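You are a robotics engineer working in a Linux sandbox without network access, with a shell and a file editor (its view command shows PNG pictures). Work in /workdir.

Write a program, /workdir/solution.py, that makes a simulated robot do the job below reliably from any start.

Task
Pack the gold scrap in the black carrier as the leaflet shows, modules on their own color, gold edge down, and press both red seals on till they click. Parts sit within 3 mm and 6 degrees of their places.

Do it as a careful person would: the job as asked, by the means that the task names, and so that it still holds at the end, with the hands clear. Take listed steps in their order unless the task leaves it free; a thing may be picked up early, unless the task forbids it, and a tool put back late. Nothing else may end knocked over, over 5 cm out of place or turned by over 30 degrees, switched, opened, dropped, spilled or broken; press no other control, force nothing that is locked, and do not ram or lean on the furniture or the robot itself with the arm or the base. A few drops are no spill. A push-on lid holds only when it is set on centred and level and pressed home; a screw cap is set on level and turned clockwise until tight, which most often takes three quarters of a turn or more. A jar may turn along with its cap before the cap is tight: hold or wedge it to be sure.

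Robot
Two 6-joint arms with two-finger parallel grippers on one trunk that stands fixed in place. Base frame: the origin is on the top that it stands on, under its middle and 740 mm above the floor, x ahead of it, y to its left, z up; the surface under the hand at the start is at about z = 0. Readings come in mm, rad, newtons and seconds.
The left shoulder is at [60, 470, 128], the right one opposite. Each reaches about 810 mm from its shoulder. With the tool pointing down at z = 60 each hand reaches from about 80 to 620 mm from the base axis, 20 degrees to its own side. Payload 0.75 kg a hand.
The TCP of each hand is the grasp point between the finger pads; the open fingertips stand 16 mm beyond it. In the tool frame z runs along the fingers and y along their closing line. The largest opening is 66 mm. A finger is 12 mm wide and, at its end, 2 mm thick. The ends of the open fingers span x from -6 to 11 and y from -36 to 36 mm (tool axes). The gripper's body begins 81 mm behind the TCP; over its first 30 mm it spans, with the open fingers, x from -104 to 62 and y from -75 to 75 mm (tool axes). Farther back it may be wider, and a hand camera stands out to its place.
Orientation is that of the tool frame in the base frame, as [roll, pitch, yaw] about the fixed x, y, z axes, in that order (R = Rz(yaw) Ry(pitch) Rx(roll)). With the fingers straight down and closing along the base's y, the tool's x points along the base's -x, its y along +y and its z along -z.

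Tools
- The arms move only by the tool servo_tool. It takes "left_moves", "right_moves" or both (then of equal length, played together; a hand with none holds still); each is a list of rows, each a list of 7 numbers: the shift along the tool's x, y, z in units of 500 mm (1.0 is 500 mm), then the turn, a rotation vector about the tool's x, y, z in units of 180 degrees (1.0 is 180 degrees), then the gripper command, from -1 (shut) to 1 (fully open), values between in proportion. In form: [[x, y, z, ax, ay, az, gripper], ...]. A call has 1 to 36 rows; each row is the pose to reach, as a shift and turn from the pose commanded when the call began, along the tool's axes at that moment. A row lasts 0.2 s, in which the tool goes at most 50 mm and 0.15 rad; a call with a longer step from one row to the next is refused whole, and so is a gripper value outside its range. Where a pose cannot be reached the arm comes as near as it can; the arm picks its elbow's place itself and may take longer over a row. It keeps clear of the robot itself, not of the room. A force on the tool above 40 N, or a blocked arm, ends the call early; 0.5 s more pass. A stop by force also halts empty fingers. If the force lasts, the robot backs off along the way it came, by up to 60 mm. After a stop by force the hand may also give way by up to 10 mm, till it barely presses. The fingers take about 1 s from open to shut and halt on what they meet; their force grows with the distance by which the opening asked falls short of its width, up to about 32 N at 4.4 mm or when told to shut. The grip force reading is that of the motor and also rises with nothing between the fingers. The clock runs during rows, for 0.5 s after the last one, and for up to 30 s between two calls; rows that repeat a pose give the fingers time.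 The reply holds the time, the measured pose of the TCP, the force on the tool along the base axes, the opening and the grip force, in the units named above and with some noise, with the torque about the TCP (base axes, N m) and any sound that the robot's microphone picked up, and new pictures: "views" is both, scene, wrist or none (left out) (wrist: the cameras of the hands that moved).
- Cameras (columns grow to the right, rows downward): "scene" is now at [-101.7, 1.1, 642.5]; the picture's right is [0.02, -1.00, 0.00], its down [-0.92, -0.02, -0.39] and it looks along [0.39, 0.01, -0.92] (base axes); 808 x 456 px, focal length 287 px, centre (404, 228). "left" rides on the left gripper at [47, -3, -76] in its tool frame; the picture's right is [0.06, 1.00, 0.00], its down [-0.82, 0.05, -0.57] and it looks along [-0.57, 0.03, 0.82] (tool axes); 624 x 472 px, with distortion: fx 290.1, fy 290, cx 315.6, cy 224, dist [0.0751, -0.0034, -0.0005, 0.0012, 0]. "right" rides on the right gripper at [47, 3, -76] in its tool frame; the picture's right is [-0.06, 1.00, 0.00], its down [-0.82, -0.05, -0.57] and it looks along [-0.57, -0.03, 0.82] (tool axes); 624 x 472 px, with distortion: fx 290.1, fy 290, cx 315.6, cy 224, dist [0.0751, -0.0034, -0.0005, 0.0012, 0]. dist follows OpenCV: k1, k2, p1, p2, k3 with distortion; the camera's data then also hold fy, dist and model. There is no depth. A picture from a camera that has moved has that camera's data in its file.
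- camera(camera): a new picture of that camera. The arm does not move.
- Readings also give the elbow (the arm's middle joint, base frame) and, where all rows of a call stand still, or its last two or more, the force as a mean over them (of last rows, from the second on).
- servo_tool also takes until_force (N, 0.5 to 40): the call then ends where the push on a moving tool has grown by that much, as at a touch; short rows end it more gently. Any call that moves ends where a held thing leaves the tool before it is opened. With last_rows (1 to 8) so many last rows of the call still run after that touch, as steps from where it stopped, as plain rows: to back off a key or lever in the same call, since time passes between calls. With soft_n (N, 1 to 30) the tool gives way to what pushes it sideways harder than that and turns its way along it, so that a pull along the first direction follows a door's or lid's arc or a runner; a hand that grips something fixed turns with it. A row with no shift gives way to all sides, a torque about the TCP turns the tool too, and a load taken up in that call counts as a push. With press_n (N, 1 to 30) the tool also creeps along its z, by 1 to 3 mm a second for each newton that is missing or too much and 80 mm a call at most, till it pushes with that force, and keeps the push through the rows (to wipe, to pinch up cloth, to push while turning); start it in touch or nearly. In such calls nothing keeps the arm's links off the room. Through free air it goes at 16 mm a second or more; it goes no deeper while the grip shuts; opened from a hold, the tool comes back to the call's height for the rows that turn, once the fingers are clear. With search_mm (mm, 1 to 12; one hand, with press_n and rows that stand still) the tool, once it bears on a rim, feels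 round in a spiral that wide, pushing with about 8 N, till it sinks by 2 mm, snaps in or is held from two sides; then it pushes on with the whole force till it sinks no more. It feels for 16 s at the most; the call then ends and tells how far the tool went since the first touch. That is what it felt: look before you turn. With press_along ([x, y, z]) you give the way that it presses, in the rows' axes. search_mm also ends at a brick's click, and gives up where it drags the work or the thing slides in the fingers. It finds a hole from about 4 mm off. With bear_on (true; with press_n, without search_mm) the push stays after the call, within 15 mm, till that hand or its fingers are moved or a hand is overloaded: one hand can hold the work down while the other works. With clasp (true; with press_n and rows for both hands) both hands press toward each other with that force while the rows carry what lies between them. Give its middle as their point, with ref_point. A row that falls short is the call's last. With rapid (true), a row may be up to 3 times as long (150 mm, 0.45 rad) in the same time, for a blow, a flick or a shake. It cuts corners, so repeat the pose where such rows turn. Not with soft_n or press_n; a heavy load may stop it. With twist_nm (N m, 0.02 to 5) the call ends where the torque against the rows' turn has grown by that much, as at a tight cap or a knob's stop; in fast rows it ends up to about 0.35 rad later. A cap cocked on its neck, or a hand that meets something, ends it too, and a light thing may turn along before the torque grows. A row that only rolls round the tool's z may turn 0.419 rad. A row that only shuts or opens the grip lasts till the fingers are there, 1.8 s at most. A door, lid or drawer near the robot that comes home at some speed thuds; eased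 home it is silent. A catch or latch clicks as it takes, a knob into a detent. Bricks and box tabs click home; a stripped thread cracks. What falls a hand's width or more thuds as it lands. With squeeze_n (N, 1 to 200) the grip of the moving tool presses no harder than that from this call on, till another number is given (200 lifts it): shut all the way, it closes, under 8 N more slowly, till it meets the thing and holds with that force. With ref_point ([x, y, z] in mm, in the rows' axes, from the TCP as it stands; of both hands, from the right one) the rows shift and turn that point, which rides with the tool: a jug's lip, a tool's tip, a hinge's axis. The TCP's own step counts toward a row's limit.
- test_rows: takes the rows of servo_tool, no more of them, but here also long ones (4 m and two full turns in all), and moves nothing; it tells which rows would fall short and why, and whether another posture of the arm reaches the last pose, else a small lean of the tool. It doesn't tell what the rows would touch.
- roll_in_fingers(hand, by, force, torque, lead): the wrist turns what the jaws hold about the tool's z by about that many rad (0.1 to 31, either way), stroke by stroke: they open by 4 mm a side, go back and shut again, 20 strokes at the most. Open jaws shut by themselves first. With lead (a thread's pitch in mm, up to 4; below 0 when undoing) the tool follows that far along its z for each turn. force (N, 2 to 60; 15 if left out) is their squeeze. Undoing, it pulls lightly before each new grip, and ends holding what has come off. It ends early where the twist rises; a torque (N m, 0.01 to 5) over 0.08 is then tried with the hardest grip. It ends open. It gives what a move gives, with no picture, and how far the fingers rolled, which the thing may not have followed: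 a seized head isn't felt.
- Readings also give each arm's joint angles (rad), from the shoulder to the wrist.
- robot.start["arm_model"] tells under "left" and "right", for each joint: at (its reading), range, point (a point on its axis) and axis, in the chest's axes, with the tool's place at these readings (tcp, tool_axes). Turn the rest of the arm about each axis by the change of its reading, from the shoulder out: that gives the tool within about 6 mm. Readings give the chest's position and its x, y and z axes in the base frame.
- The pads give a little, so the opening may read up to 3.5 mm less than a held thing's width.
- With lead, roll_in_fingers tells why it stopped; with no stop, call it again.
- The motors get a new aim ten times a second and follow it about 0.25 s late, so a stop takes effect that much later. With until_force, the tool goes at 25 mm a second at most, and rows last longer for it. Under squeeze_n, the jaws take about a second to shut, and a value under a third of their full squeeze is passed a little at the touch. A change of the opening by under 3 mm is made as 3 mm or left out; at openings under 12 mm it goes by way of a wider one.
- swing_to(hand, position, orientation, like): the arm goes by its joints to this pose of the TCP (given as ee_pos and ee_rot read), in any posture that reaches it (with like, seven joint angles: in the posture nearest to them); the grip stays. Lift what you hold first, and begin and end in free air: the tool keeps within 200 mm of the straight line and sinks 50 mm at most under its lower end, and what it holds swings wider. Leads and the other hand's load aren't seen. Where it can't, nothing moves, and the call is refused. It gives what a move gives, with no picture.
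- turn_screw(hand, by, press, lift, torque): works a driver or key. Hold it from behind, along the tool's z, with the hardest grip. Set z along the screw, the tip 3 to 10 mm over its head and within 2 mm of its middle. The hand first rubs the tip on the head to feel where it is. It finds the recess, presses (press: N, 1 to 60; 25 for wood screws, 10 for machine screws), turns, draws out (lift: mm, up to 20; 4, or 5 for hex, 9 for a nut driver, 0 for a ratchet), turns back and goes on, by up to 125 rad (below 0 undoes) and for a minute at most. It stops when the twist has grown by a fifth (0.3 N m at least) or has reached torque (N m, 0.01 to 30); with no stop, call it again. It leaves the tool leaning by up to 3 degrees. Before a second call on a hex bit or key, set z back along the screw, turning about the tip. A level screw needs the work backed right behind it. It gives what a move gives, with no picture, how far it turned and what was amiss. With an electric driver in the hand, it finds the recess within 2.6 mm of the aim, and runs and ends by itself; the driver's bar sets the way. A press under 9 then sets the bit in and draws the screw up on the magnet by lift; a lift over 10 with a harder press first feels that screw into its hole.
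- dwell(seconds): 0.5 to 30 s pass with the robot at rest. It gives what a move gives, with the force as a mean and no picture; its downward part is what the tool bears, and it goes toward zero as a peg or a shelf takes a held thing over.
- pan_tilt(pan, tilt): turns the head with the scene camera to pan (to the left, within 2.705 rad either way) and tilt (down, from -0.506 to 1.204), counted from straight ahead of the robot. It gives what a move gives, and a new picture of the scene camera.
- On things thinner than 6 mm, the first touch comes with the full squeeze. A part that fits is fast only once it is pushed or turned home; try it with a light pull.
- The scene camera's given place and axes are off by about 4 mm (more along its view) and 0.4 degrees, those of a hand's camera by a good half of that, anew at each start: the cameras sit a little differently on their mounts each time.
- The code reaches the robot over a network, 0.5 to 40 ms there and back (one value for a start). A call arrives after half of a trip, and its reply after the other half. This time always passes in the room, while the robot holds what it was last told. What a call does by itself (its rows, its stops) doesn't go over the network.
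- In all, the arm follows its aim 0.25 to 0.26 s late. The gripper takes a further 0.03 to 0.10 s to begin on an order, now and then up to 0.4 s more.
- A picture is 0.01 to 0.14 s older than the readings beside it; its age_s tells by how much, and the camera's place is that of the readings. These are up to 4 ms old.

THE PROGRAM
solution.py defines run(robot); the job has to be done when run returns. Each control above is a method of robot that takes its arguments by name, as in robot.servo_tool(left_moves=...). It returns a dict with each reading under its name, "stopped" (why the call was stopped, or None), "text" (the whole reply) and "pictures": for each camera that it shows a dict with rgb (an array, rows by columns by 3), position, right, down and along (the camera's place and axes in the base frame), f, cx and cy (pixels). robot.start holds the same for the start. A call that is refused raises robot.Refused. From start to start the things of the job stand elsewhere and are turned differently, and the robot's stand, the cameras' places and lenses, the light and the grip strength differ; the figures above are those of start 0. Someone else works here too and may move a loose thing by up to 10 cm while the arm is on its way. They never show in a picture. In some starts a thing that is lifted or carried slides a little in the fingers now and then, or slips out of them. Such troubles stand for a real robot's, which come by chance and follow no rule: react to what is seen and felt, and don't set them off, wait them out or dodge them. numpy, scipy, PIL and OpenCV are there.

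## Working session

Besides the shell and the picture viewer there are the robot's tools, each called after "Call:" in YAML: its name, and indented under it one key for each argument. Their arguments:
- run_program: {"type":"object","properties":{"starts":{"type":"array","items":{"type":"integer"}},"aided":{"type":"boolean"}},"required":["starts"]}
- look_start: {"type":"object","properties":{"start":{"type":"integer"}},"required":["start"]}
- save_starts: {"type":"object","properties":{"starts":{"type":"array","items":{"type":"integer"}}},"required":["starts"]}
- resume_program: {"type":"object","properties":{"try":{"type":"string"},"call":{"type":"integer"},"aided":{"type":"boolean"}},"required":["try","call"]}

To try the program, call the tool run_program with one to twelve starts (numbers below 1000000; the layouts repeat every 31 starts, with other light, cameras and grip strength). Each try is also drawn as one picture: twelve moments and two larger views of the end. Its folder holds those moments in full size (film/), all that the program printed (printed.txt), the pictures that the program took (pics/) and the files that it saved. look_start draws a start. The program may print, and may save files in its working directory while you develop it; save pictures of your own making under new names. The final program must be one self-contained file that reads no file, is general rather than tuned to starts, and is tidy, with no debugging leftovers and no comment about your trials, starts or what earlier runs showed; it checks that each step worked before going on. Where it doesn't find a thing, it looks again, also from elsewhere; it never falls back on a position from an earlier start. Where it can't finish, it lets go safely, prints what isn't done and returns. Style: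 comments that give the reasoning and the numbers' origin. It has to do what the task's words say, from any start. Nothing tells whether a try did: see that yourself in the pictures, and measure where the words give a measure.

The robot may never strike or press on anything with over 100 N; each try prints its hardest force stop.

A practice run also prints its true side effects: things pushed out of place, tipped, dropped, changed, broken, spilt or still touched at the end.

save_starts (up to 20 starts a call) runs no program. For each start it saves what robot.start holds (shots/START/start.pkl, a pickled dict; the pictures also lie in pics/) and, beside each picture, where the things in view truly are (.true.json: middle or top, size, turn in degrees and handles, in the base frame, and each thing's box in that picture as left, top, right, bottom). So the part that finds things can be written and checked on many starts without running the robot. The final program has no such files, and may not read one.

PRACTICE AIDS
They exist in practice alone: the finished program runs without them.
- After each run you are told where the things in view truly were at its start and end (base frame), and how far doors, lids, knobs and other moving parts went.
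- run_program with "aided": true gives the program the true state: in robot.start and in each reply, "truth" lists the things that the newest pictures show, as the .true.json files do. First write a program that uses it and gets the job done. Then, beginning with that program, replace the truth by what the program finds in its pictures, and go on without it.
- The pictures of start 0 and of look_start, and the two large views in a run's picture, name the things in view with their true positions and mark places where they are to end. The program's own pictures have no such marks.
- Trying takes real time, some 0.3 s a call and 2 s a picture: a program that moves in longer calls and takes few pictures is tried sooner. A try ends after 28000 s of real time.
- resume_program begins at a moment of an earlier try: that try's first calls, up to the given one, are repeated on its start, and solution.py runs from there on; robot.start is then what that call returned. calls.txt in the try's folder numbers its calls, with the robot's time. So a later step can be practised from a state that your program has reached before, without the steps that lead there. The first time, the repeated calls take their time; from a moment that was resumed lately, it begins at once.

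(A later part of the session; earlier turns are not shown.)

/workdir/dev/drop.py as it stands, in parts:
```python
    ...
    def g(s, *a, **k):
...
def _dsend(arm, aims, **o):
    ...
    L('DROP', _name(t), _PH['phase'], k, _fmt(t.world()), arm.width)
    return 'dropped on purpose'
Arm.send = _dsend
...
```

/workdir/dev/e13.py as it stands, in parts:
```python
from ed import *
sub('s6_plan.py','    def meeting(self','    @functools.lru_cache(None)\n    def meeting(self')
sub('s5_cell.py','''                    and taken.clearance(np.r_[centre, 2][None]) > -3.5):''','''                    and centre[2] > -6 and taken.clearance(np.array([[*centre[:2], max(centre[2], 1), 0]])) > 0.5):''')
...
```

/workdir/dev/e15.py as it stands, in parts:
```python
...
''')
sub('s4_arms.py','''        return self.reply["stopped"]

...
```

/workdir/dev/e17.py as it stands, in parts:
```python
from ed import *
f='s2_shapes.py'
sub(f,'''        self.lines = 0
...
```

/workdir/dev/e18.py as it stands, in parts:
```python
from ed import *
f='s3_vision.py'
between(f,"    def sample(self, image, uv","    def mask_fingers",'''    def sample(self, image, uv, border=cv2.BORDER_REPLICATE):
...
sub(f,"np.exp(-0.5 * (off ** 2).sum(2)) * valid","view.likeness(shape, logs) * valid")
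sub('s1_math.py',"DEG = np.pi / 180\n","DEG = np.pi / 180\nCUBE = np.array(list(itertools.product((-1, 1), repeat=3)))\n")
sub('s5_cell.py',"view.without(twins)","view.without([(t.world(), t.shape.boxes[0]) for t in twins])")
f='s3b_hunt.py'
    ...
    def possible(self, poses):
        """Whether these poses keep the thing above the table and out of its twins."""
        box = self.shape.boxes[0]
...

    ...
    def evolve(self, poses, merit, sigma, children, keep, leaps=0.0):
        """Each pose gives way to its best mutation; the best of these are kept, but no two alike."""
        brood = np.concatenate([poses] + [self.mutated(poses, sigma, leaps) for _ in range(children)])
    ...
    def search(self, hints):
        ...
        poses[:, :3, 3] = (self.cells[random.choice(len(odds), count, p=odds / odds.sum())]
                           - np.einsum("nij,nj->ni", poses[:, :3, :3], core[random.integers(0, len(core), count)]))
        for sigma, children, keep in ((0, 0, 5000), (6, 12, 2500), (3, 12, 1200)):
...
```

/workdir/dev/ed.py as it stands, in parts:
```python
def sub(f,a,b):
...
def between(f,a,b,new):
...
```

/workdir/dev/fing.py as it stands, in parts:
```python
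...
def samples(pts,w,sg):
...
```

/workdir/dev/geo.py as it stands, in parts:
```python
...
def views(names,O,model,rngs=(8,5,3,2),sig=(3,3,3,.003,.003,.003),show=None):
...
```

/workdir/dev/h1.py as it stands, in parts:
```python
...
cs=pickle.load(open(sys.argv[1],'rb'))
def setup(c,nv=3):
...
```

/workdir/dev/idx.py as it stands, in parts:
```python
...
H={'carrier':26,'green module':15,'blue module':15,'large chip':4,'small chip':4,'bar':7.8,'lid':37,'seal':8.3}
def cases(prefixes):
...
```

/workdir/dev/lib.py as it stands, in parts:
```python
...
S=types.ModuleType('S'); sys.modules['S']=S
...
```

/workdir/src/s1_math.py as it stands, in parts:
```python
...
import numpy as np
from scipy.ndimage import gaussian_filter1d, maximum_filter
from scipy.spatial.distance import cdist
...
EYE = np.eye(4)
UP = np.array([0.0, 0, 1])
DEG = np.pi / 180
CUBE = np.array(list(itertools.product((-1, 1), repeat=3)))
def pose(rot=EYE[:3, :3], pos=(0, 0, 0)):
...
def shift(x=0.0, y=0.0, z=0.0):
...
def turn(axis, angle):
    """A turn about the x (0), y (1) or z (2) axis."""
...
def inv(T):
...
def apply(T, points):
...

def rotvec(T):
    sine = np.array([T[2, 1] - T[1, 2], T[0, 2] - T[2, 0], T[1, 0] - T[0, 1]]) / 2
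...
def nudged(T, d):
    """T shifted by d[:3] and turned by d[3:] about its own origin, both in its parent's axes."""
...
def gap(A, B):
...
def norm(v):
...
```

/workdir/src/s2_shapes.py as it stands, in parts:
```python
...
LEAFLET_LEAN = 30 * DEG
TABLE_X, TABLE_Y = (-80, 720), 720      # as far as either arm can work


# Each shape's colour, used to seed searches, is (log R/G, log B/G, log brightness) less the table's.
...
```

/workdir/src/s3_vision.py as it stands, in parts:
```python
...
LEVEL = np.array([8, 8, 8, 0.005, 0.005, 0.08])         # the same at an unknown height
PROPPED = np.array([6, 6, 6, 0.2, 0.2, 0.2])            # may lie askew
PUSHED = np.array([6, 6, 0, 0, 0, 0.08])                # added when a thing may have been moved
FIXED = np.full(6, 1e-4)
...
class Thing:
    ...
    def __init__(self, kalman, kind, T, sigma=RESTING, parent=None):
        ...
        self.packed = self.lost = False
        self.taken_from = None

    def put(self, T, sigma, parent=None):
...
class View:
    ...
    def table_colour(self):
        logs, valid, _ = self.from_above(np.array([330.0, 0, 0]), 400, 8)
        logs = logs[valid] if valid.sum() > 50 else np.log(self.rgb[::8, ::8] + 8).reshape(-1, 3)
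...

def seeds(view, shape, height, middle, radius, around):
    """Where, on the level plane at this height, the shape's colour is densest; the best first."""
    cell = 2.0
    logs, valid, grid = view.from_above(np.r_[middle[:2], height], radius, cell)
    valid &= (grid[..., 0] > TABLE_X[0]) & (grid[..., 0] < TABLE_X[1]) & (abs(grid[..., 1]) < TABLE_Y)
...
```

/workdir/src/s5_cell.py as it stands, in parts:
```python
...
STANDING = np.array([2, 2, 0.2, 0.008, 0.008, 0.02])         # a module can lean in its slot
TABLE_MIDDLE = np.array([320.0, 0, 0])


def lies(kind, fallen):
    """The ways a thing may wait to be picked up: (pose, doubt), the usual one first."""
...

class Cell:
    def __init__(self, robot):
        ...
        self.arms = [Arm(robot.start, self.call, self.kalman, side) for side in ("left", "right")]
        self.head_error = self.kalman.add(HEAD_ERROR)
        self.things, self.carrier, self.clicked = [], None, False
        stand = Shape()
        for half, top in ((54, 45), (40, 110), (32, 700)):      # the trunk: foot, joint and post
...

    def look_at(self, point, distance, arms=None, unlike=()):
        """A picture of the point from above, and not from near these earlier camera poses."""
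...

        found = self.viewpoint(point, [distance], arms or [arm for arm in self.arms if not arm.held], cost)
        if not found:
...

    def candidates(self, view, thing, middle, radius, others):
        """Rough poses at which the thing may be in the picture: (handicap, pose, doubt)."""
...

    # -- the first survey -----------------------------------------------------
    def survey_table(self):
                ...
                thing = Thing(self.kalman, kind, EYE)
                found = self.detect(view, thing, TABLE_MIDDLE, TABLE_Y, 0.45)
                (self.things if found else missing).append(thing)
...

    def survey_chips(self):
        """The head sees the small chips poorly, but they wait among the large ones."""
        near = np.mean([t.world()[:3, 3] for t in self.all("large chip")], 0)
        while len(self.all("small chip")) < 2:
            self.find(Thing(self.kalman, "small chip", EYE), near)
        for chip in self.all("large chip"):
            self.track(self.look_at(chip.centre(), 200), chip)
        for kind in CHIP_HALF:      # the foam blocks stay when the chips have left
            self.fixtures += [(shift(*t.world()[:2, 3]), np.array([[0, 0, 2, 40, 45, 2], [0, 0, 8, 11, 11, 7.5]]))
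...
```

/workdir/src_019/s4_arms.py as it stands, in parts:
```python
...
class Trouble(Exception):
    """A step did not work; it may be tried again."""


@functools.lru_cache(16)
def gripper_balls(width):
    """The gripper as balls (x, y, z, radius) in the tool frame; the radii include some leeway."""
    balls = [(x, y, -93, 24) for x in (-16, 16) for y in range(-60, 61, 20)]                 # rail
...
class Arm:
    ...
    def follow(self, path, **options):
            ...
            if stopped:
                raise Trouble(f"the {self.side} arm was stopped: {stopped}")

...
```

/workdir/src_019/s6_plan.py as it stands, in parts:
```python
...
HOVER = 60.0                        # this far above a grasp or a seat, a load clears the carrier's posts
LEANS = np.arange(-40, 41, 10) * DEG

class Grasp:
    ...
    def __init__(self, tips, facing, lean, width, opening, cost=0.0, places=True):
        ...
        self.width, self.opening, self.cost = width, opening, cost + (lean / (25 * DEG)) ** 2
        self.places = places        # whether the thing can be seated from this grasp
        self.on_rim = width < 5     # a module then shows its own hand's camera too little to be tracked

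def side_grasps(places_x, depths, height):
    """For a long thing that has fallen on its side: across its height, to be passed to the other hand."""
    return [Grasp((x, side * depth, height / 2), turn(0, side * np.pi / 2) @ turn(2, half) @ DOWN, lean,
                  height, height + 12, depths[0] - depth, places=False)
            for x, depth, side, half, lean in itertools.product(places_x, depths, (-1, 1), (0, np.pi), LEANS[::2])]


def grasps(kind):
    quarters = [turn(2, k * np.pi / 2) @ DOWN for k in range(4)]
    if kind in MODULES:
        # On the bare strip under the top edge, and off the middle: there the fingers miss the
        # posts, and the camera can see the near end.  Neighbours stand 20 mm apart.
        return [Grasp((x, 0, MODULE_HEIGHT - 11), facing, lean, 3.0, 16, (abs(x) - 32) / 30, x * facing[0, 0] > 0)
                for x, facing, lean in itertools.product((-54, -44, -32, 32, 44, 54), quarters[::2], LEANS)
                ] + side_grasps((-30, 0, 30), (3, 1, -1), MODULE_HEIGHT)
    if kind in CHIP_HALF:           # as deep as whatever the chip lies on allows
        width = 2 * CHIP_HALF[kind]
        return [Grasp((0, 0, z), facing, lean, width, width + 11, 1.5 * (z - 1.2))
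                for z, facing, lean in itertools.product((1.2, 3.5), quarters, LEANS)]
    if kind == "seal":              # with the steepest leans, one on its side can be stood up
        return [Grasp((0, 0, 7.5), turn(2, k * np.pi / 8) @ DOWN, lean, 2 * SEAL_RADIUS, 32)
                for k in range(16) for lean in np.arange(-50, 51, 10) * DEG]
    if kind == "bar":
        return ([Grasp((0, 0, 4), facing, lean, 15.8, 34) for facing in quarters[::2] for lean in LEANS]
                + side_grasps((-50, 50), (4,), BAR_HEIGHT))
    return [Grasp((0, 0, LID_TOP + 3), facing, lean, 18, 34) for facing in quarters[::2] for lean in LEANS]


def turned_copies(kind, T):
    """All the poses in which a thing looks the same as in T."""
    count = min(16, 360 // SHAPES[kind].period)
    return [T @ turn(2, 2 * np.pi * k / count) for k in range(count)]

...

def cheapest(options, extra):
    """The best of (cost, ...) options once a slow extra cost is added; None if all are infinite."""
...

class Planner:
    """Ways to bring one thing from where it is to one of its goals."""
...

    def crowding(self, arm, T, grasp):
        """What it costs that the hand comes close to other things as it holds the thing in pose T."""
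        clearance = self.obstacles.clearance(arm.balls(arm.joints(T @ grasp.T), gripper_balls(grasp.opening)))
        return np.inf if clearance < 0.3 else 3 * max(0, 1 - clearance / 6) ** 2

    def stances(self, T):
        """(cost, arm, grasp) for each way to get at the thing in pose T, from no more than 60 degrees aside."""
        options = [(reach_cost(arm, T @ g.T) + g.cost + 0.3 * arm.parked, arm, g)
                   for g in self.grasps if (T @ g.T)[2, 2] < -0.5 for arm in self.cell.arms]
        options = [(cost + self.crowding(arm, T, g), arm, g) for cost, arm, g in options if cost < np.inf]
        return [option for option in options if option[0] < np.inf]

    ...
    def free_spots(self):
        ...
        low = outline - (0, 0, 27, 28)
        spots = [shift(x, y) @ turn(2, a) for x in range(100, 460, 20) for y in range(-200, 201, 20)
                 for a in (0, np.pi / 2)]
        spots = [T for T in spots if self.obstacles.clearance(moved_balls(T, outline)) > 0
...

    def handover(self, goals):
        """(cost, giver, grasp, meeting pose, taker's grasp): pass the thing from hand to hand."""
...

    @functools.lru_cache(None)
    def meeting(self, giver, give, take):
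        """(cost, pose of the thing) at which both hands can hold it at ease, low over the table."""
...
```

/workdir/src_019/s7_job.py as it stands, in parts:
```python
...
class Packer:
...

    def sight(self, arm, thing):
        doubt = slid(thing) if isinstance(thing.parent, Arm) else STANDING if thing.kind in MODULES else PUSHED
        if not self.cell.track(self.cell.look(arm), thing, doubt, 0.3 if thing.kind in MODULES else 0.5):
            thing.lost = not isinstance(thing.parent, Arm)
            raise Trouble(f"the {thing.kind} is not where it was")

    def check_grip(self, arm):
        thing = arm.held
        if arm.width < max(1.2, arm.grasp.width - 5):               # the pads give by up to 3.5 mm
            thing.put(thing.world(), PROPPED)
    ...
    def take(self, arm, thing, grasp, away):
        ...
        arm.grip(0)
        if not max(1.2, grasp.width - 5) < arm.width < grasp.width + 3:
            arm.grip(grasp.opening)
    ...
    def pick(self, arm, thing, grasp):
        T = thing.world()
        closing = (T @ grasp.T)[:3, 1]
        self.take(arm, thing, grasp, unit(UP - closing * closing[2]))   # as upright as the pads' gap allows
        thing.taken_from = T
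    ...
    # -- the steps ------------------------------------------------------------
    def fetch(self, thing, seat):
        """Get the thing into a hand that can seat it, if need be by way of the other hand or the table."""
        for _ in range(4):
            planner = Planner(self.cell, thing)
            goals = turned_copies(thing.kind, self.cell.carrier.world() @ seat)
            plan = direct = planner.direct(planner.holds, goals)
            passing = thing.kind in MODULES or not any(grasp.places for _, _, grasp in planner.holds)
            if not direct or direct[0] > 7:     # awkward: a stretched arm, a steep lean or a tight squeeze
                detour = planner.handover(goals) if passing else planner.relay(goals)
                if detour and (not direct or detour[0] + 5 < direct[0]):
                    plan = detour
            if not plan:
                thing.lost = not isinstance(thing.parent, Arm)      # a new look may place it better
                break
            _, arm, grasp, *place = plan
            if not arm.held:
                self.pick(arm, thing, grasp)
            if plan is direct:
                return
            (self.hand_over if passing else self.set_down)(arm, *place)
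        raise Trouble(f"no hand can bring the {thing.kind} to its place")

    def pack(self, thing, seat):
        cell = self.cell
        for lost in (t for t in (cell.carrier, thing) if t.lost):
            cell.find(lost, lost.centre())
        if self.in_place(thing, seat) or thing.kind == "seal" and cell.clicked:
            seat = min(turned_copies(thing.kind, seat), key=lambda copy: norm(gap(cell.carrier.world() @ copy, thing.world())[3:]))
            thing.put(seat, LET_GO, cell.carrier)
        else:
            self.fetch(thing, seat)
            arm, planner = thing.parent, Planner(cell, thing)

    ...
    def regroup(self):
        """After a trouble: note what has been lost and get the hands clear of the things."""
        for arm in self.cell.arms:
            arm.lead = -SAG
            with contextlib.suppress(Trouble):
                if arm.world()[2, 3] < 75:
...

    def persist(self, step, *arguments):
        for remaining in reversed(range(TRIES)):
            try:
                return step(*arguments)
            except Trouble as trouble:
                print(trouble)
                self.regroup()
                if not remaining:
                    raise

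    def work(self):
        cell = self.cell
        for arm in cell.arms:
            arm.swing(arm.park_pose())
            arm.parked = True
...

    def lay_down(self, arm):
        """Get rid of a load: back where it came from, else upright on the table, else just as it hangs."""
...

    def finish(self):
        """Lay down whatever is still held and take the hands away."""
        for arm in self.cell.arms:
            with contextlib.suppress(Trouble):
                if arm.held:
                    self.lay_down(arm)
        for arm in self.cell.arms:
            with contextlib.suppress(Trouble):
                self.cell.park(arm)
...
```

```bash
cd /workdir/dev; cat > ../src/s3b_hunt.py <<'E'


class Hunt:
    """The search, in several pictures at once, for a thing that may have fallen and may lie anyhow."""
    CELL, SIZE = 4.0, np.array([71, 71, 24])        # a grid over 28 x 28 x 9 cm

    def __init__(self, thing, others, middle):
        self.thing, self.shape, self.others, self.views = thing, thing.shape, others, []
        self.twins = [t for t in others if t.shape.colour == thing.shape.colour]
        self.corner = np.r_[middle[:2] - self.CELL * (self.SIZE[:2] // 2), 0]
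        self.cells = self.corner + self.CELL * np.indices(self.SIZE).reshape(3, -1).T
        self.colour = np.zeros(len(self.cells))     # for each cell, the pictures' votes that the thing is there
        self.random = np.random.default_rng(0)
        self.rows = self.shape.samples[::len(self.shape.samples) // 300 + 1]
        self.aspects = unit(self.random.normal(size=(200, 3)))      # from each, the body hides some of its edges
        self.exposed = ~np.array([hidden(self.rows[:, :3], 1e3 * way, self.shape.boxes, -0.4) for way in self.aspects])

    def cell(self, points):
        index = np.clip(np.round((points - self.corner) / self.CELL).astype(int), 0, self.SIZE - 1)
        return index @ (self.SIZE[1] * self.SIZE[2], self.SIZE[2], 1)

    def add(self, view):
        """Take in a picture.  It has no vote where known things hide a cell or account for the colour."""
        eye, seen = view.world()[:3, 3], np.ones(len(self.cells), bool)
        for other in self.others:
            back = inv(other.world())
            seen &= ~hidden(apply(back, self.cells), apply(back, eye), other.shape.boxes, -0.5)
        stripes = [(t.world(), np.array([SLOT_X[1 + 3 * MODULES.index(self.thing.kind)], 0, FLOOR, 27, 51, 0]))
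                   for t in self.others if t.kind == "carrier" and self.thing.kind in MODULES]
        unclaimed = view.without([(t.world(), t.shape.boxes[0]) for t in self.twins] + stripes).free
        likeness = cv2.GaussianBlur(view.likeness(self.shape, view.logs(0.7)), (0, 0), 2)
        uv = view.project(apply(inv(view.world()), self.cells))
        self.colour += seen * view.sample((np.minimum(2 * likeness, 1) - 0.4) * unclaimed, uv, cv2.BORDER_CONSTANT)
        self.views.append((view, seen))

    def densest(self):
        """The place, low over the table, with the most of the thing's colour; None if there is hardly any."""
        votes = gaussian_filter(np.maximum(self.colour, 0).reshape(self.SIZE), 1.5).ravel() * (self.cells[:, 2] < 30)
        return self.cells[votes.argmax()] if votes.max() > 0.2 * len(self.views) else None

    def colour_merit(self, poses):
        return self.colour[self.cell(apply_each(poses, self.shape.core))].mean(1) / len(self.views)

    def edge_merit(self, poses, blur):
        """How much of the outline, in each of these poses, lies on edges in the pictures."""
        rows, total = self.rows, np.zeros(len(poses))
        line = rows[:, 18].astype(int)
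        weight = np.bincount(line)[line] ** -0.5
        for view, seen in self.views:
            back, logs = inv(view.world()), view.logs(blur)
            eyes = np.einsum("nji,nj->ni", poses[:, :3, :3], view.world()[:3, 3] - poses[:, :3, 3])
            first, second = (eyes @ rows[:, i:i + 3].T > (rows[:, :3] * rows[:, i:i + 3]).sum(1) for i in (6, 9))
            n, k = ((first != second) & self.exposed[(eyes @ self.aspects.T).argmax(1)]).nonzero()
            points, along, out = (np.einsum("nij,nj->ni", poses[n, :3, :3], rows[k, i:i + 3]) for i in (0, 3, 12))
            points += poses[n, :3, 3]
            uv = view.project(apply(back, points))
            along, out = (view.project(apply(back, points + 0.05 * d)) - uv for d in (along, out))
            normal = unit(np.c_[along[:, 1], -along[:, 0]])
            step = 1.5 * blur * normal * np.sign((out * normal).sum(1))[:, None]
            fall = ((view.sample(logs, uv - step) - view.sample(logs, uv + step)) * rows[k, 15:18]).sum(1)
            shows = seen[self.cell(points)] * view.sample(view.free, uv, cv2.BORDER_CONSTANT)
            total += np.bincount(n, (np.clip(fall / 0.3, 0, 1) - CHANCE) * shows * weight[k], len(poses))
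        return total / len(self.views)

    def possible(self, poses):
        """Whether these poses keep the thing above the table and out of its twins."""
        box = self.shape.boxes[0]
        allowed = apply_each(poses, box[:3] + box[3:] * CUBE)[..., 2].min(1) > -5
        for twin in self.twins:
            core = apply_each(inv(twin.world()) @ poses, self.shape.core)
            allowed &= (abs(core - box[:3]) < box[3:] + 2).all(2).mean(1) < 0.3
        return allowed

    def mutated(self, poses, sigma, leaps=0.0):
        """Shifted and turned by about sigma mm; a share of them leap to where they look much alike."""
        box, count, random = self.shape.boxes[0], len(poses), self.random
        lever = np.sqrt((box[3:] ** 2).sum() - box[3:] ** 2)
        d = sigma * random.normal(size=(count, 6)) * (random.random((count, 6)) < 0.6) / np.r_[1, 1, 1, lever]
        leap = random.random(count) < leaps
        d[leap, 0] += PITCH * random.integers(-1, 2, leap.sum()) * (self.thing.kind in MODULES)
        d[leap, 3] += np.pi * random.choice([0, 0, 1, 1, 0.5, -0.5, 0.2, -0.2], leap.sum())
        return poses @ turned_about(Rotation.from_rotvec(d[:, 3:]), box[:3], box[:3] + d[:, :3])

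    def evolve(self, poses, merit, sigma, children, keep, leaps=0.0):
        """Each pose gives way to its best mutation; the best of these are kept, but no two alike."""
        brood = np.concatenate([poses] + [self.mutated(poses, sigma, leaps) for _ in range(children)])
        scores = np.where(self.possible(brood), merit(brood), -np.inf).reshape(children + 1, -1)
        poses = brood.reshape(children + 1, -1, 4, 4)[scores.argmax(0), np.arange(len(poses))]
        order = np.argsort(-scores.max(0))[:np.isfinite(scores.max(0)).sum()]
        marks = apply_each(poses[order], [(0, 0, 0), (0, 0, 20), (self.shape.extent * (self.shape.period > 90), 0, 0)])
        return poses[order[np.sort(np.unique(np.round(marks / 7), axis=0, return_index=True)[1])[:keep]]]

    def search(self, last):
        """The likeliest poses: from where the colour is, or from under its last pose, to where the edges fit."""
        count, random, core = 100000, self.random, self.shape.core
        odds = np.maximum(self.colour, 0.01) ** 4
        poses = turned_about(Rotation.random(count, random), core[random.integers(0, len(core), count)],
                             self.cells[random.choice(len(odds), count, p=odds / odds.sum())])
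        for sigma, children, keep in ((0, 0, 5000), (6, 12, 2500), (3, 12, 1200)):
            poses = self.evolve(poses, self.colour_merit, sigma, children, keep)
        below = np.array([raised(flattened(last), height) for height in np.linspace(0, 40, 1500)])
        poses = np.concatenate([poses, self.mutated(below, 7)])
        for blur, sigma, children, keep in ((3, 4, 6, 600), (3, 3, 12, 300), (2.2, 2.5, 20, 150), (1.6, 2, 30, 80),
                                            (1.6, 1.4, 40, 40), (1.1, 1, 60, 20), (1.1, 0.6, 80, 10), (0.8, 0.4, 100, 4)):
            poses = self.evolve(poses, lambda P: self.edge_merit(P, blur) + 4 * self.colour_merit(P),
                                sigma, children, keep, 0.3)
        return poses

    def refined(self, kalman, T, doubt):
        """(evidence, share of its outline that is found, pose, filter) of a fit to all the pictures."""
        trial, fits = Filter(kalman), []
        trial.forget(self.thing.block, doubt)
        self.thing.base, self.thing.parent = T, None
        for view, _ in self.views:
            fits.append(Fit(trial, view, self.thing, self.others))
            trial.accept(fits[-1])
        share = sum(fit.hits for fit in fits) / (sum(fit.expected for fit in fits) + 30)
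        return sum(fit.evidence - fit.surprise / 10 for fit in fits), share, self.thing.local(trial.x), trial

    def settled(self, T):
        """A pose that is level, or on the table, as far as the cameras can tell is made exactly so; its doubt."""
        if self.shape.period == 1:      # a round one: any side of it may be called the lowest
            T = T @ turn(2, np.arctan2(T[2, 1], T[2, 0]))
        box, axis = self.shape.boxes[0], abs(T[2, :3]).argmax()
        upward = T[:3, axis] * np.sign(T[2, axis])
        level = turned_about(Rotation.from_rotvec([np.cross(upward, UP)]), *[apply(T, box[:3])] * 2)[0] @ T
        corners = box[:3] + box[3:] * CUBE
        if abs(apply(level, corners) - apply(T, corners))[:, 2].max() > 2:
            return T, ASKEW
        lowest = apply(level, self.shape.surface())[:, 2].min()
        return (raised(level, -lowest), np.minimum(ASKEW, RESTING)) if lowest < 2.5 else (level, np.minimum(ASKEW, LEVEL))

    def conclude(self, kalman, last):
        """Place the thing where the pictures agree on it; whether they do."""
        _, share, T, _ = max((self.refined(kalman, T, ASKEW) for T in self.search(last)), key=lambda result: result[0])
        if share < 0.5:
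            self.thing.put(last, ASKEW)
            return False
        trial = self.refined(kalman, *self.settled(T))[3]
        kalman.x, kalman.P = trial.x, trial.P
        return True
E
cat > e19.py <<'E'
from ed import *
sub('s1_math.py',"import gaussian_filter1d, maximum_filter","import gaussian_filter, gaussian_filter1d, maximum_filter")
sub('s1_math.py','''def rotvec(T):''','''def apply_each(poses, points):
    return np.einsum("nij,kj->nki", poses[:, :3, :3], points) + poses[:, None, :3, 3]


def turned_about(rotations, points, places):
    """The poses with these rotations that bring these points to these places."""
    poses = np.tile(EYE, (len(rotations), 1, 1))
    poses[:, :3, :3], poses[:, :3, 3] = rotations.as_matrix(), places - rotations.apply(np.array(points))
    return poses


def rotvec(T):''')
f='s3_vision.py'
sub(f,"PROPPED = np.array([6, 6, 6, 0.2, 0.2, 0.2])            # may lie askew\n","ASKEW = np.array([2, 2, 2, 0.1, 0.1, 0.1])              # found by a search in several pictures\n")
sub(f,"        self.taken_from = None\n","")
f='s5_cell.py'
between(f,"def lies(kind, fallen):","class Cell:","")
sub(f,"        self.head_error = self.kalman.add(HEAD_ERROR)\n","        self.head_error = self.kalman.add(HEAD_ERROR)\n        self.view_errors = [self.kalman.add(PLAY) for _ in range(5)]    # of the pictures of one hunt\n")
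between(f,"    def look_at(self","        found = self.viewpoint",'''    def look_at(self, point, distance, arms=None, unlike=(), slant=0.0):
        """A picture of the point from about slant off the upright, and well away from these earlier camera poses."""
        def cost(camera):
            ray = unit(camera[:3, 3] - point)
            apart = np.array([norm(unit(P[:3, 3] - point) - ray) for P in unlike])
            if (apart < 0.35).any() or any(norm(rotvec(inv(P) @ camera)) < 0.7 for P in unlike):
                return np.inf
            return 2 * abs(np.arccos(ray[2]) - slant) + 4 * slant * np.exp(-2 * apart ** 2).sum()

''')
between(f,"    def candidates(self","    # -- the first survey",'''    def known(self, besides):
        return [t for t in self.things if besides not in (t, t.parent) and not t.lost]

    def candidates(self, view, thing):
        """Rough poses at which the thing may stand upright in a picture from the head."""
        shape, height = thing.shape, PEDESTAL_TOP * (thing.kind in CHIP_HALF)
        if thing in self.things and shape.extent > 100:     # moved by 10 cm at most
            yield align(view, shape, flattened(thing.world()), 125, 45)[1]
        reach, tried = max(8, 0.55 * shape.blob), []
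        for seed in seeds(view, shape, height + shape.anchor[2], self.known(thing)):
            if len(tried) < 8 and all(norm(seed - earlier) > 0.7 * reach for earlier in tried):
                tried.append(seed)
                yield align(view, shape, shift(*(seed - shape.anchor)), reach, shape.period / 2)[1]

    def detect(self, view, thing, enough=0.55):
        """Seek an upright thing of this kind that is not yet accounted for, and place the thing there."""
        others = self.known(thing)
        twins = [t for t in others if t.shape.colour == thing.shape.colour]
        taken = Obstacles(self.fixtures + [(t.world(), t.shape.boxes) for t in others])
        best, before, eye = (enough, None), (thing.base, thing.parent), view.world()[:3, 3]
        doubt = LEVEL if thing.kind in CHIP_HALF else RESTING
        for T in self.candidates(view.without([(t.world(), t.shape.boxes[0]) for t in twins]), thing):
            trial = Filter(self.kalman)
            trial.forget(thing.block, doubt)
            thing.base, thing.parent = T, None
            fit = Fit(trial, view, thing, self.things)
            centre, X = thing.centre(fit.x), fit.relative(fit.x)
            twin = any(norm(np.cross(t.centre() - eye, unit(centre - eye))) < t.shape.boxes[0, 3:5].min() + 6 for t in twins)
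            load = [(X @ t.local(), t.shape.boxes) for t in self.things if t.parent is thing]
            whole = len(view.outline(thing.shape, X, load, masked=False)[0])
            merit = min(fit.share, fit.hits / (0.6 * whole + 3))        # most of it must show
            if merit > best[0] and not twin and taken.clearance(np.array([[*centre[:2], max(centre[2], 1), 0]])) > 0.5:
                best = (merit, T)
            if best[0] > 0.85:
                break
        thing.base, thing.parent = before
        if best[1] is None:
            return False
        thing.put(best[1], doubt)
        self.kalman.accept(Fit(self.kalman, view, thing, self.things))
        return True

    def seen_from_head(self, thing, near):
        return any(self.detect(self.overview(pan), thing) for pan in (0, 0.35 * np.sign(near[1] + 1e-6)))

    def views_round(self, spot, distance):
        """Pictures from above and then from all sides, which stay valid when the arm moves on.  A new aim may be sent."""
        cameras = []
        for block in self.view_errors:
            view = self.look_at(spot(), distance, unlike=cameras, slant=0.7 * bool(cameras))
            if self.carrier and not self.carrier.lost:      # it tells where the camera really is
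                self.track(view, self.carrier, PUSHED, 0.6)
            cameras.append(view.world())
            self.kalman.forget(block, PLAY)
            view.world = lambda x=None, T=cameras[-1], block=block: nudged(T, (self.kalman.x if x is None else x)[block])
            view.unknowns, view.hands = block, []
            yield view

    def hunt(self, thing, spot, hopeful):
        """Seek the thing round a spot; unless hopeful, only if the first picture shows some of its colour there."""
        hunt, last = Hunt(thing, self.known(thing), spot), thing.world()

        def aim():
            return spot if hunt.densest() is None or thing.shape.extent > 100 else hunt.densest()

        with contextlib.suppress(Trouble):      # some spots are out of the cameras' reach
            for count, view in enumerate(self.views_round(aim, 210 + thing.shape.extent / 2), 1):
                hunt.add(view)
                if not hopeful and hunt.densest() is None:
                    break
                if count >= 3 and hunt.conclude(self.kalman, last):
                    return True
        return False

    def spots(self, thing, near):
        """(spot, hopeful): where it was last, then where the head suspects it, then outward over the whole table."""
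        if thing.kind == "lid" and self.seen_from_head(thing, near):    # it has no colour to guide a hunt
            yield thing.centre() * (1, 1, 0), True
        yield near, True
        for seed in seeds(self.overview(), thing.shape, 10, self.known(thing))[:4]:
            yield seed, False
        grid = [np.array([x, y, 0.0]) for x in (110, 310, 510) for y in range(-500, 501, 200)]
        yield from ((spot, False) for spot in sorted(grid, key=lambda spot: norm(spot - near)))

    def find(self, thing, near):
        """Find a thing anew.  The carrier can only slide, and the head sees it well enough."""
        near = np.r_[near[:2], 15]
        if not (self.seen_from_head(thing, near) if thing.kind == "carrier" else
                any(self.hunt(thing, *spot) for spot in self.spots(thing, near))):
            raise Trouble(f"the {thing.kind} is nowhere to be seen")
        thing.lost = False
        if thing not in self.things:
            self.things.append(thing)

''')
sub(f,"self.detect(view, thing, TABLE_MIDDLE, TABLE_Y, 0.45)","self.detect(view, thing, 0.45)")
f='s3_vision.py'
sub(f,"def seeds(view, shape, height, middle, radius, around):","def seeds(view, shape, height, around):")
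sub(f,"view.from_above(np.r_[middle[:2], height], radius, cell)","view.from_above(TABLE_MIDDLE + height * UP, TABLE_Y, cell)")
sub(f,"self.from_above(np.array([330.0, 0, 0]), 400, 8)","self.from_above(TABLE_MIDDLE, 400, 8)")
sub('s5_cell.py',"TABLE_MIDDLE = np.array([320.0, 0, 0])\n","")
sub('s2_shapes.py',"TABLE_X, TABLE_Y = (-80, 720), 720      # as far as either arm can work\n","TABLE_X, TABLE_Y = (-80, 720), 720      # as far as either arm can work\nTABLE_MIDDLE = np.array([320.0, 0, 0])\n")
E
python3 e19.py; grep -n "PROPPED\|taken_from" ../src/*.py; cat t1b.py | head -40
```

```text
../src/s7_job.py:79:            thing.put(thing.world(), PROPPED)
../src/s7_job.py:125:        thing.taken_from = T
../src/s7_job.py:430:        options = [(0, thing.taken_from)] + [(cost, spot @ turn(2, half) @ lie) for spot in planner.free_spots()[:30]
"""Cell.detect on the start pictures (arms not parked, so some things are hidden)"""
from lib import *
class Fake: pass
for s in map(int,sys.argv[1:]):
    d,truth=shot(s); r=Fake(); r.start=d; c=S.Cell(r); p=d['pictures']['scene']; C=campose(p)
    v=S.View(p,lambda x=None:C@S.nudged(S.EYE,(c.kalman.x if x is None else x)[c.head_error]),c.head_error); line=f'{s}'; t0=time.time()
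    for kind in ("carrier", "leaflet", "rack", "lid", "bar", "seal", "seal","large chip","large chip"):
        th=S.Thing(c.kalman,kind,S.EYE)
        if not c.detect(v,th,S.TABLE_MIDDLE,720,.45): line+=f' {kind}:-'; continue
        tr=[o['centre'] for o in truth if NAMES.get(o['name'],'?') in kind]
        if kind=='rack': tr=[np.mean([o['centre'] for o in truth if 'module' in o['name']],0)]
        e=min([np.hypot(*(S.apply(th.world(),[96.5*(kind=='leaflet'),0,0])[:2]-o[:2])) for o in tr]+[999])
        if e>7: line+=f' {kind}:e{e:.0f}'
    print(line,f'{time.time()-t0:.0f}s',end='; ',flush=True)
```

```bash
cd /workdir/dev; grep -h "!! servo_tool" ../runs/019_*/log.txt | grep -i "force\|block\|leant" | sed -E 's/^ *[0-9.]+ #[0-9]+ +//; s/[0-9]+/N/g' | sort | uniq -c | sort -rn | head -5 | cut -c1-260; grep -h "grip . 0 ->" ../runs/020_*/log.txt | awk '{printf "%.0f\n",$7}' | sort -n | uniq -c | tr '\n' ';'
cat > e20.py <<'E'
from ed import *
f='s6_plan.py'
between(f,"def side_grasps(","def turned_copies",'''def side_grasps(places_x, depths, height):
    """For a long thing that has fallen on its side: across its height, to be passed to the other hand."""
    return [Grasp((x, side * depth, height / 2), turn(0, side * np.pi / 2) @ turn(2, half) @ DOWN, lean,
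                  height, height + play, depths[0] - depth + 12 - play, places=False)
            for x, depth, side, half, lean, play
            in itertools.product(places_x, depths, (-1, 1), (0, np.pi), LEANS[1::2], (12, 7))]


@functools.lru_cache(None)
def grasps(kind):
    quarters, over = [turn(2, k * np.pi / 2) @ DOWN for k in range(4)], turn(0, np.pi)
    if kind in MODULES:
        # On the bare strip under the top edge, and off the middle: there the fingers miss the
        # posts, and the camera can see the near end.  Neighbours stand 20 mm apart.
        return [Grasp((x, 0, MODULE_HEIGHT - 11), facing, lean, 3.0, 16, (abs(x) - 32) / 30, x * facing[0, 0] > 0)
                for x, facing, lean in itertools.product((-54, -44, -32, 32, 44, 54), quarters[::2], LEANS[1:-1])
                ] + side_grasps((-55, -30, 0, 30, 55), (3, 1, -1), MODULE_HEIGHT)
    if kind in CHIP_HALF:           # as deep as whatever the chip lies on allows; from below if it is upside down
        width = 2 * CHIP_HALF[kind]
        return [Grasp((0, 0, z), side @ facing, lean, width, width + play, cost + 11 - play, side is EYE)
                for z, side, cost in ((1.2, EYE, 0), (3.5, EYE, 3.5), (6.5, over, 0))
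                for facing, lean, play in itertools.product(quarters, LEANS, (11, 6))]
    if kind == "seal":
        return [Grasp((0, 0, z), side @ turn(2, k * np.pi / 8) @ DOWN, lean, 2 * SEAL_RADIUS, 32, 0, side is EYE)
                for z, side in ((7.5, EYE), (9.5, over)) for k in range(16) for lean in LEANS]
    if kind == "bar":               # it is the same upside down
        return ([Grasp((x, 0, 4), facing, lean, 15.8, 34, abs(x) / 8) for x in (0, -40, 40) for facing in quarters[::2]
                 for lean in LEANS] + side_grasps((-50, 50), (4,), BAR_HEIGHT))
    return [Grasp((0, 0, LID_TOP + 3), facing, lean, 18, 34) for facing in quarters[::2] for lean in LEANS]


''')
sub(f,"LEANS = np.arange(-40, 41, 10) * DEG","LEANS = np.arange(-50, 51, 10) * DEG       # the steepest serve only to turn a fallen thing over")
sub(f,"self.places = places        # whether the thing can be seated from this grasp","self.places = places and abs(lean) < 45 * DEG       # whether the thing can be seated from this grasp")
between(f,"def cheapest(","class Planner",'''def cheapest(options, extra, patience=20000):
    """The best of (cost, ...) options once a slow extra cost is added; None if all are infinite."""
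    best = (np.inf, None)
    for option in sorted(options, key=lambda option: option[0])[:patience]:
        if option[0] >= best[0]:
            break
        cost = option[0] + extra(*option[1:])
        if cost < best[0]:
            best = (cost, *option[1:])
    return best if best[0] < np.inf else None


''')
between(f,"    def crowding(","    def stances",'''    def crowding(self, arm, T, grasp):
        """What it costs that the hand comes close to other things as it holds the thing in pose T.

        The models err on the safe side, so a slight overlap is a last resort rather than ruled out.
        """
        q = arm.joints(T @ grasp.T)
        wide, shut = (self.obstacles.clearance(arm.balls(q, gripper_balls(w))) for w in (grasp.opening, grasp.width))
        overlap = max(0.3 - wide, -shut)
        return np.inf if overlap > 3 else 3 * max(0, 1 - wide / 6) ** 2 + (overlap > 0) * (25 + 5 * overlap)

''')
sub(f,"for y in range(-200, 201, 20)\n","for y in range(-500, 501, 20)\n")
between(f,"    def handover(","    @functools.lru_cache(None)\n    def meeting",'''    def resting(self):
        """(cost, arm, grasp, pose): onto a free spot, as nearly upright as a lean of the tool can turn the thing."""
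        options, spots, surface = [], self.free_spots()[:24:2], self.thing.shape.surface(20)
        for (cost, arm, grasp), lean in itertools.product(self.holds, LEANS):
            T = pose((DOWN @ turn(1, lean) @ inv(grasp.T))[:3, :3])
            T = shift(*-apply(T, self.thing.shape.boxes[0, :3])) @ T
            T = raised(T, -apply(T, surface)[:, 2].min())
            cost += 20 * np.arccos(np.clip(T[2, 2], -1, 1)) + apply(T, self.thing.shape.boxes[0, :3])[2] / 3
            options.append((cost, arm, grasp, T))

        def place(arm, grasp, T):
            # A long thing must lie along its spot; the others may face any way.
            headings = np.arange(0, 360, 180 if self.thing.shape.period > 90 else 30) * DEG
            poses = [spot @ turn(2, heading) @ T for spot in spots for heading in headings]
            return cheapest([(reach_cost(arm, P @ grasp.T), P) for P in poses], lambda P: self.crowding(arm, P, grasp))
        best = cheapest(options, lambda *option: (place(*option) or [np.inf])[0], 200)
        return best and (*best[:3], place(*best[1:])[1])

    def handover(self, goals):
        """(cost, giver, grasp, meeting pose, taker's grasp): pass the thing from hand to hand."""
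        takes = [take for goal in goals for take in self.stances(goal) if take[2].places]
        # A taker that does not reach the goal can at least pass it back into a good grasp.
        takes += [(15 + g.cost, arm, g) for arm in self.cell.arms for g in self.grasps if g.places]

        @functools.lru_cache(None)
        def hand(grasp):
            return moved_balls(grasp.T, gripper_balls(grasp.opening))

        options = [(a + b, giver, give, take) for a, giver, give in sorted(self.holds, key=lambda hold: hold[0])[:80]
                   for b, taker, take in takes if taker is not giver and ball_clearance(hand(give), hand(take)) >= 14]
        best = cheapest(options, lambda *option: (self.meeting(*option) or [np.inf])[0], 500)
        return best and (*best[:3], self.meeting(*best[1:])[1], best[3])

''')
f='s7_job.py'
sub(f,"thing.put(thing.world(), PROPPED)","thing.put(thing.world(), ASKEW)")
sub(f,"        thing.taken_from = T\n","")
sub(f,'''        T = thing.world()
        closing = (T @ grasp.T)[:3, 1]
''','''        closing = (thing.world() @ grasp.T)[:3, 1]
''')
between(f,"    def sight(","    def check_grip",'''    def sight(self, arm, thing):
        """See the thing where it is expected.  One in the other hand is there for sure, however poorly it shows."""
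        held = isinstance(thing.parent, Arm)
        doubt = slid(thing) if held else STANDING if thing.kind in MODULES else PUSHED
        if not self.cell.track(self.cell.look(arm), thing, doubt, 0.3 if thing.kind in MODULES else 0.5) and not held:
            thing.lost = True
            raise Trouble(f"the {thing.kind} is not where it was")

''')
sub(f,"< arm.width < grasp.width + 3:","< arm.width < grasp.width + 1.5:")
between(f,"    def fetch(","    def pack(",'''    def fetch(self, thing, seat):
        """Get the thing into a hand that can seat it, if need be by way of the other hand or the table."""
        for _ in range(4):
            planner = Planner(self.cell, thing)
            goals = turned_copies(thing.kind, self.cell.carrier.world() @ seat)
            plan = direct = planner.direct(planner.holds, goals)
            if not direct or direct[0] > 7:     # awkward: a stretched arm, a steep lean or a tight squeeze
                passing = thing.kind in MODULES or thing.kind == "bar" and thing.world()[2, 2] < 0.5
                detour = planner.handover(goals) if passing else planner.relay(goals)
                if detour and (not direct or detour[0] + 5 < direct[0]):
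                    plan = detour
            plan = plan or planner.resting()
            if not plan:
                thing.lost = not isinstance(thing.parent, Arm)      # a new look may place it better
                break
            _, arm, grasp, *place = plan
            if not arm.held:
                self.pick(arm, thing, grasp)
            if plan is direct:
                return
            (self.hand_over if len(place) == 2 else self.set_down)(arm, *place)
        raise Trouble(f"no hand can bring the {thing.kind} to its place")

''')
between(f,"        if self.in_place(thing, seat) or thing.kind","        else:\n            self.fetch",'''        if self.in_place(thing, seat) or thing.kind == "seal" and cell.clicked:
            seat = min(turned_copies(thing.kind, seat), key=lambda copy: norm(gap(cell.carrier.world() @ copy, thing.world())[3:]))
            self.verify(thing, seat, [])
''')
between(f,"    def persist(","    def work(",'''    def persist(self, step, *arguments):
        """Try a step again and again, but do not keep running into something."""
        tries = TRIES
        while True:
            try:
                return step(*arguments)
            except Trouble as trouble:
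                print(trouble)
                self.regroup()
                tries -= TRIES / 2 if isinstance(trouble, Collision) else 1
                if tries <= 0:
                    raise

''')
between(f,"    def lay_down(","        for arm in self.cell.arms:\n            with contextlib.suppress(Trouble):\n                self.cell.park",'''    def finish(self):
        """Lay down whatever is still held and take the hands away."""
        for arm in self.cell.arms:
            with contextlib.suppress(Trouble):
                plan = arm.held and Planner(self.cell, arm.held).resting()
                if plan:
                    self.set_down(arm, plan[3])
''')
f='s4_arms.py'
sub(f,'''    """A step did not work; it may be tried again."""
''','''    """A step did not work; it may be tried again."""


class Collision(Trouble):
    """An arm has run into something."""
''')
sub(f,'''raise Trouble(f"the {self.side} arm was stopped: {stopped}")''','''raise (Trouble if "left the tool" in stopped else Collision)(f"the {self.side} arm was stopped: {stopped}")''')
f='s5_cell.py'
between(f,"    def survey_chips(","        for kind in CHIP_HALF:",'''    def survey_chips(self):
        """The head sees the small chips poorly, but they wait among the large ones."""
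        for chip in self.all("large chip"):
            self.track(self.look_at(chip.centre(), 200), chip)
        while len(self.all("small chip")) < 2:
            self.find(Thing(self.kalman, "small chip", EYE), np.mean([t.centre() for t in self.all("large chip")], 0))
''')
sub('s3b_hunt.py',"        if self.shape.period == 1:      # a round","""        if self.thing.kind == "bar" and T[2, 2] < 0:        # it is the same upside down
            T = T @ shift(z=BAR_HEIGHT) @ turn(0, np.pi)
        if self.shape.period == 1:      # a round""")
E
python3 e20.py; sed -i "s/return 'dropped on purpose'/return 'dropped on purpose: left the tool'/" drop.py
cat > h2.py <<'E'
"""h2.py cases.pkl k ..: hunt + plan on saved views"""
from h1 import *
def two(k):
    c=cs[k]
    if not c['strays'] or not c['looks']: return None
    cv2.setNumThreads(1); t0=time.process_time(); cell,me,true,h=setup(c,int(o.get('n',3)))
    if not h.views: return None
    for v,_ in h.views:
        b=cell.kalman.add(S.PLAY); W=v.world(); v.world=lambda x=None,W=W,b=b:S.nudged(W,(cell.kalman.x if x is None else x)[b]); v.unknowns=b
    last=me.world(); R=[h.refined(cell.kalman,T,S.ASKEW)[:3] for T in h.search(last)]; s=''
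    def judge(T):
        err=S.apply(T,[0,0,H[c['kind']]])-true['centre']; tilt=np.degrees(np.arccos(np.clip(T[2,2],-1,1)))
        return S.norm(err)<6 and (abs(tilt-true['tilt'])<9 or c['kind']=='bar'),err,tilt
    for e,sh,T in R: s+=f" {'*' if judge(T)[0] else ''}{e:.1f}/{sh:.2f}"
    T,doubt=h.settled(max(R,key=lambda r:r[0])[2]); _,_,T,trial=h.refined(cell.kalman,T,doubt); cell.kalman.x,cell.kalman.P=trial.x,trial.P; me.lost=False
    good,err,tilt=judge(T); t1=time.process_time()
    out=f"{'ok ' if good else 'BAD'} {k} {c['kind'][:7]} v{len(h.views)} {err.round(0)} t{tilt:.0f}/{true['tilt']} |{s} {t1-t0:.0f}s"
    if 'plan' in o and good: out+=' '+plan(cell,me)+f" {time.process_time()-t1:.0f}s"
    return out
def plan(cell,me):
    n=sum(t.packed for t in cell.all(me.kind)); seat=[s for k,s in S.STEPS if k==me.kind][n]
    p=S.Planner(cell,me); goals=S.turned_copies(me.kind,cell.carrier.world()@seat); d=p.direct(p.holds,goals); s=f"holds {len(p.holds)} min {min([x[0] for x in p.holds]+[99]):.0f}"
    if d: s+=f" direct {d[0]:.0f}"
    if not d or d[0]>7:
        x=p.handover(goals) if me.kind in S.MODULES else p.relay(goals); s+=f" detour {x[0]:.0f}" if x else ''
        if not x and not d: x=p.resting(); s+=f" rest {x[0]:.0f} tilt {np.degrees(np.arccos(x[3][2,2])):.0f}" if x else ' NONE'
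    return s
if __name__=='__main__':
    ks=[int(x) for x in a] or range(len(cs))
    with mp.Pool(2) as p:
        for r in p.imap(two,ks):
            if r: print(r,flush=True)
E
OMP_NUM_THREADS=1 python3 h2.py c19.pkl 1 2 3 6 13 16 23 25 30 38 52 56 60 61 66 plan=1
```

```text
     14 !! servo_tool stopped in row N (left hand): the force on the tool passed its limit at N N (the readings are from after the stop); the commanded pose is now the measured one []
      1 !! servo_tool stopped in row N (right hand): the force on the tool passed its limit at N N (the readings are from after the stop); the commanded pose is now the measured one []
      1 !! servo_tool stopped in row N (right hand): the force on the tool passed its limit at N N (the readings are from after the stop) (hand on the robot's body); the commanded pose is now the measured one []
     92 3;     11 15;      5 16;     20 17;      9 18;      1 29;     22 34;     23 48;ok  1 green m v2 [ 1. -3. -0.] t52/53 | *7.8/0.70 *7.7/0.70 *7.8/0.70 *7.7/0.70 10s holds 251 min 1 direct 3 1s
ok  2 green m v3 [ 1. -2. -0.] t10/10 | *8.9/0.72 *9.2/0.74 *9.2/0.74 *9.3/0.77 13s holds 154 min 0 direct 0 0s
ok  3 blue mo v2 [ 2. -3.  0.] t101/103 | *5.8/0.68 *5.8/0.68 *6.3/0.70 *5.8/0.68 10s holds 360 min 2 detour 2 5s
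ok  6 large c v3 [ 0. -2. -4.] t0/0 | *13.2/0.87 *13.1/0.87 *13.1/0.87 *12.8/0.85 13s holds 34 min 40 direct 40 detour 43 4s
BAD 13 blue mo v2 [2. 3. 5.] t134/43 | 6.8/0.68 6.8/0.68 *4.8/0.62 7.0/0.71 10s
ok  16 green m v3 [ 2. -1.  0.] t78/77 | *11.2/0.75 *11.2/0.75 *11.4/0.74 *11.3/0.74 14s holds 150 min 12 detour 17 3s
ok  23 small c v3 [-1.  0.  1.] t180/180 | *5.1/0.52 *3.7/0.48 *4.8/0.48 *5.9/0.53 10s holds 62 min 2 rest 41 tilt 90 2s
BAD 25 green m v2 [1. 3. 4.] t149/22 | -0.2/0.17 0.9/0.35 0.4/0.28 -1.1/0.16 9s
BAD 30 blue mo v3 [  49. -183.  -13.] t90/89 | 6.7/0.70 6.6/0.70 5.1/0.59 5.2/0.62 13s
ok  38 large c v3 [ 1. -1. -0.] t175/175 | *4.4/0.63 *4.4/0.63 *4.4/0.63 *4.3/0.63 12s holds 42 min 2 rest 44 tilt 80 2s
ok  52 seal v3 [-2.  1. -0.] t0/0 | *7.5/0.66 3.5/0.43 3.7/0.44 3.7/0.39 7s holds 167 min 0 direct 0 1s
BAD 56 blue mo v3 [-1.  1.  9.] t169/11 | 1.9/0.47 2.2/0.44 0.3/0.36 4.0/0.53 11s
ok  60 seal v2 [-0. -1.  1.] t180/180 | *5.6/0.63 *5.7/0.65 *6.2/0.67 4.0/0.53 5s holds 44 min 1 rest 38 tilt 90 1s
ok  61 green m v2 [ 2. -0.  0.] t90/90 | *4.1/0.70 *4.1/0.70 *4.1/0.70 *4.1/0.70 8s holds 300 min 36 detour 36 4s
ok  66 seal v3 [-2. -1. -1.] t90/90 | *7.8/0.70 *8.0/0.71 4.8/0.53 3.7/0.53 7s holds 8 min 3 rest 35 tilt 80 1s
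```

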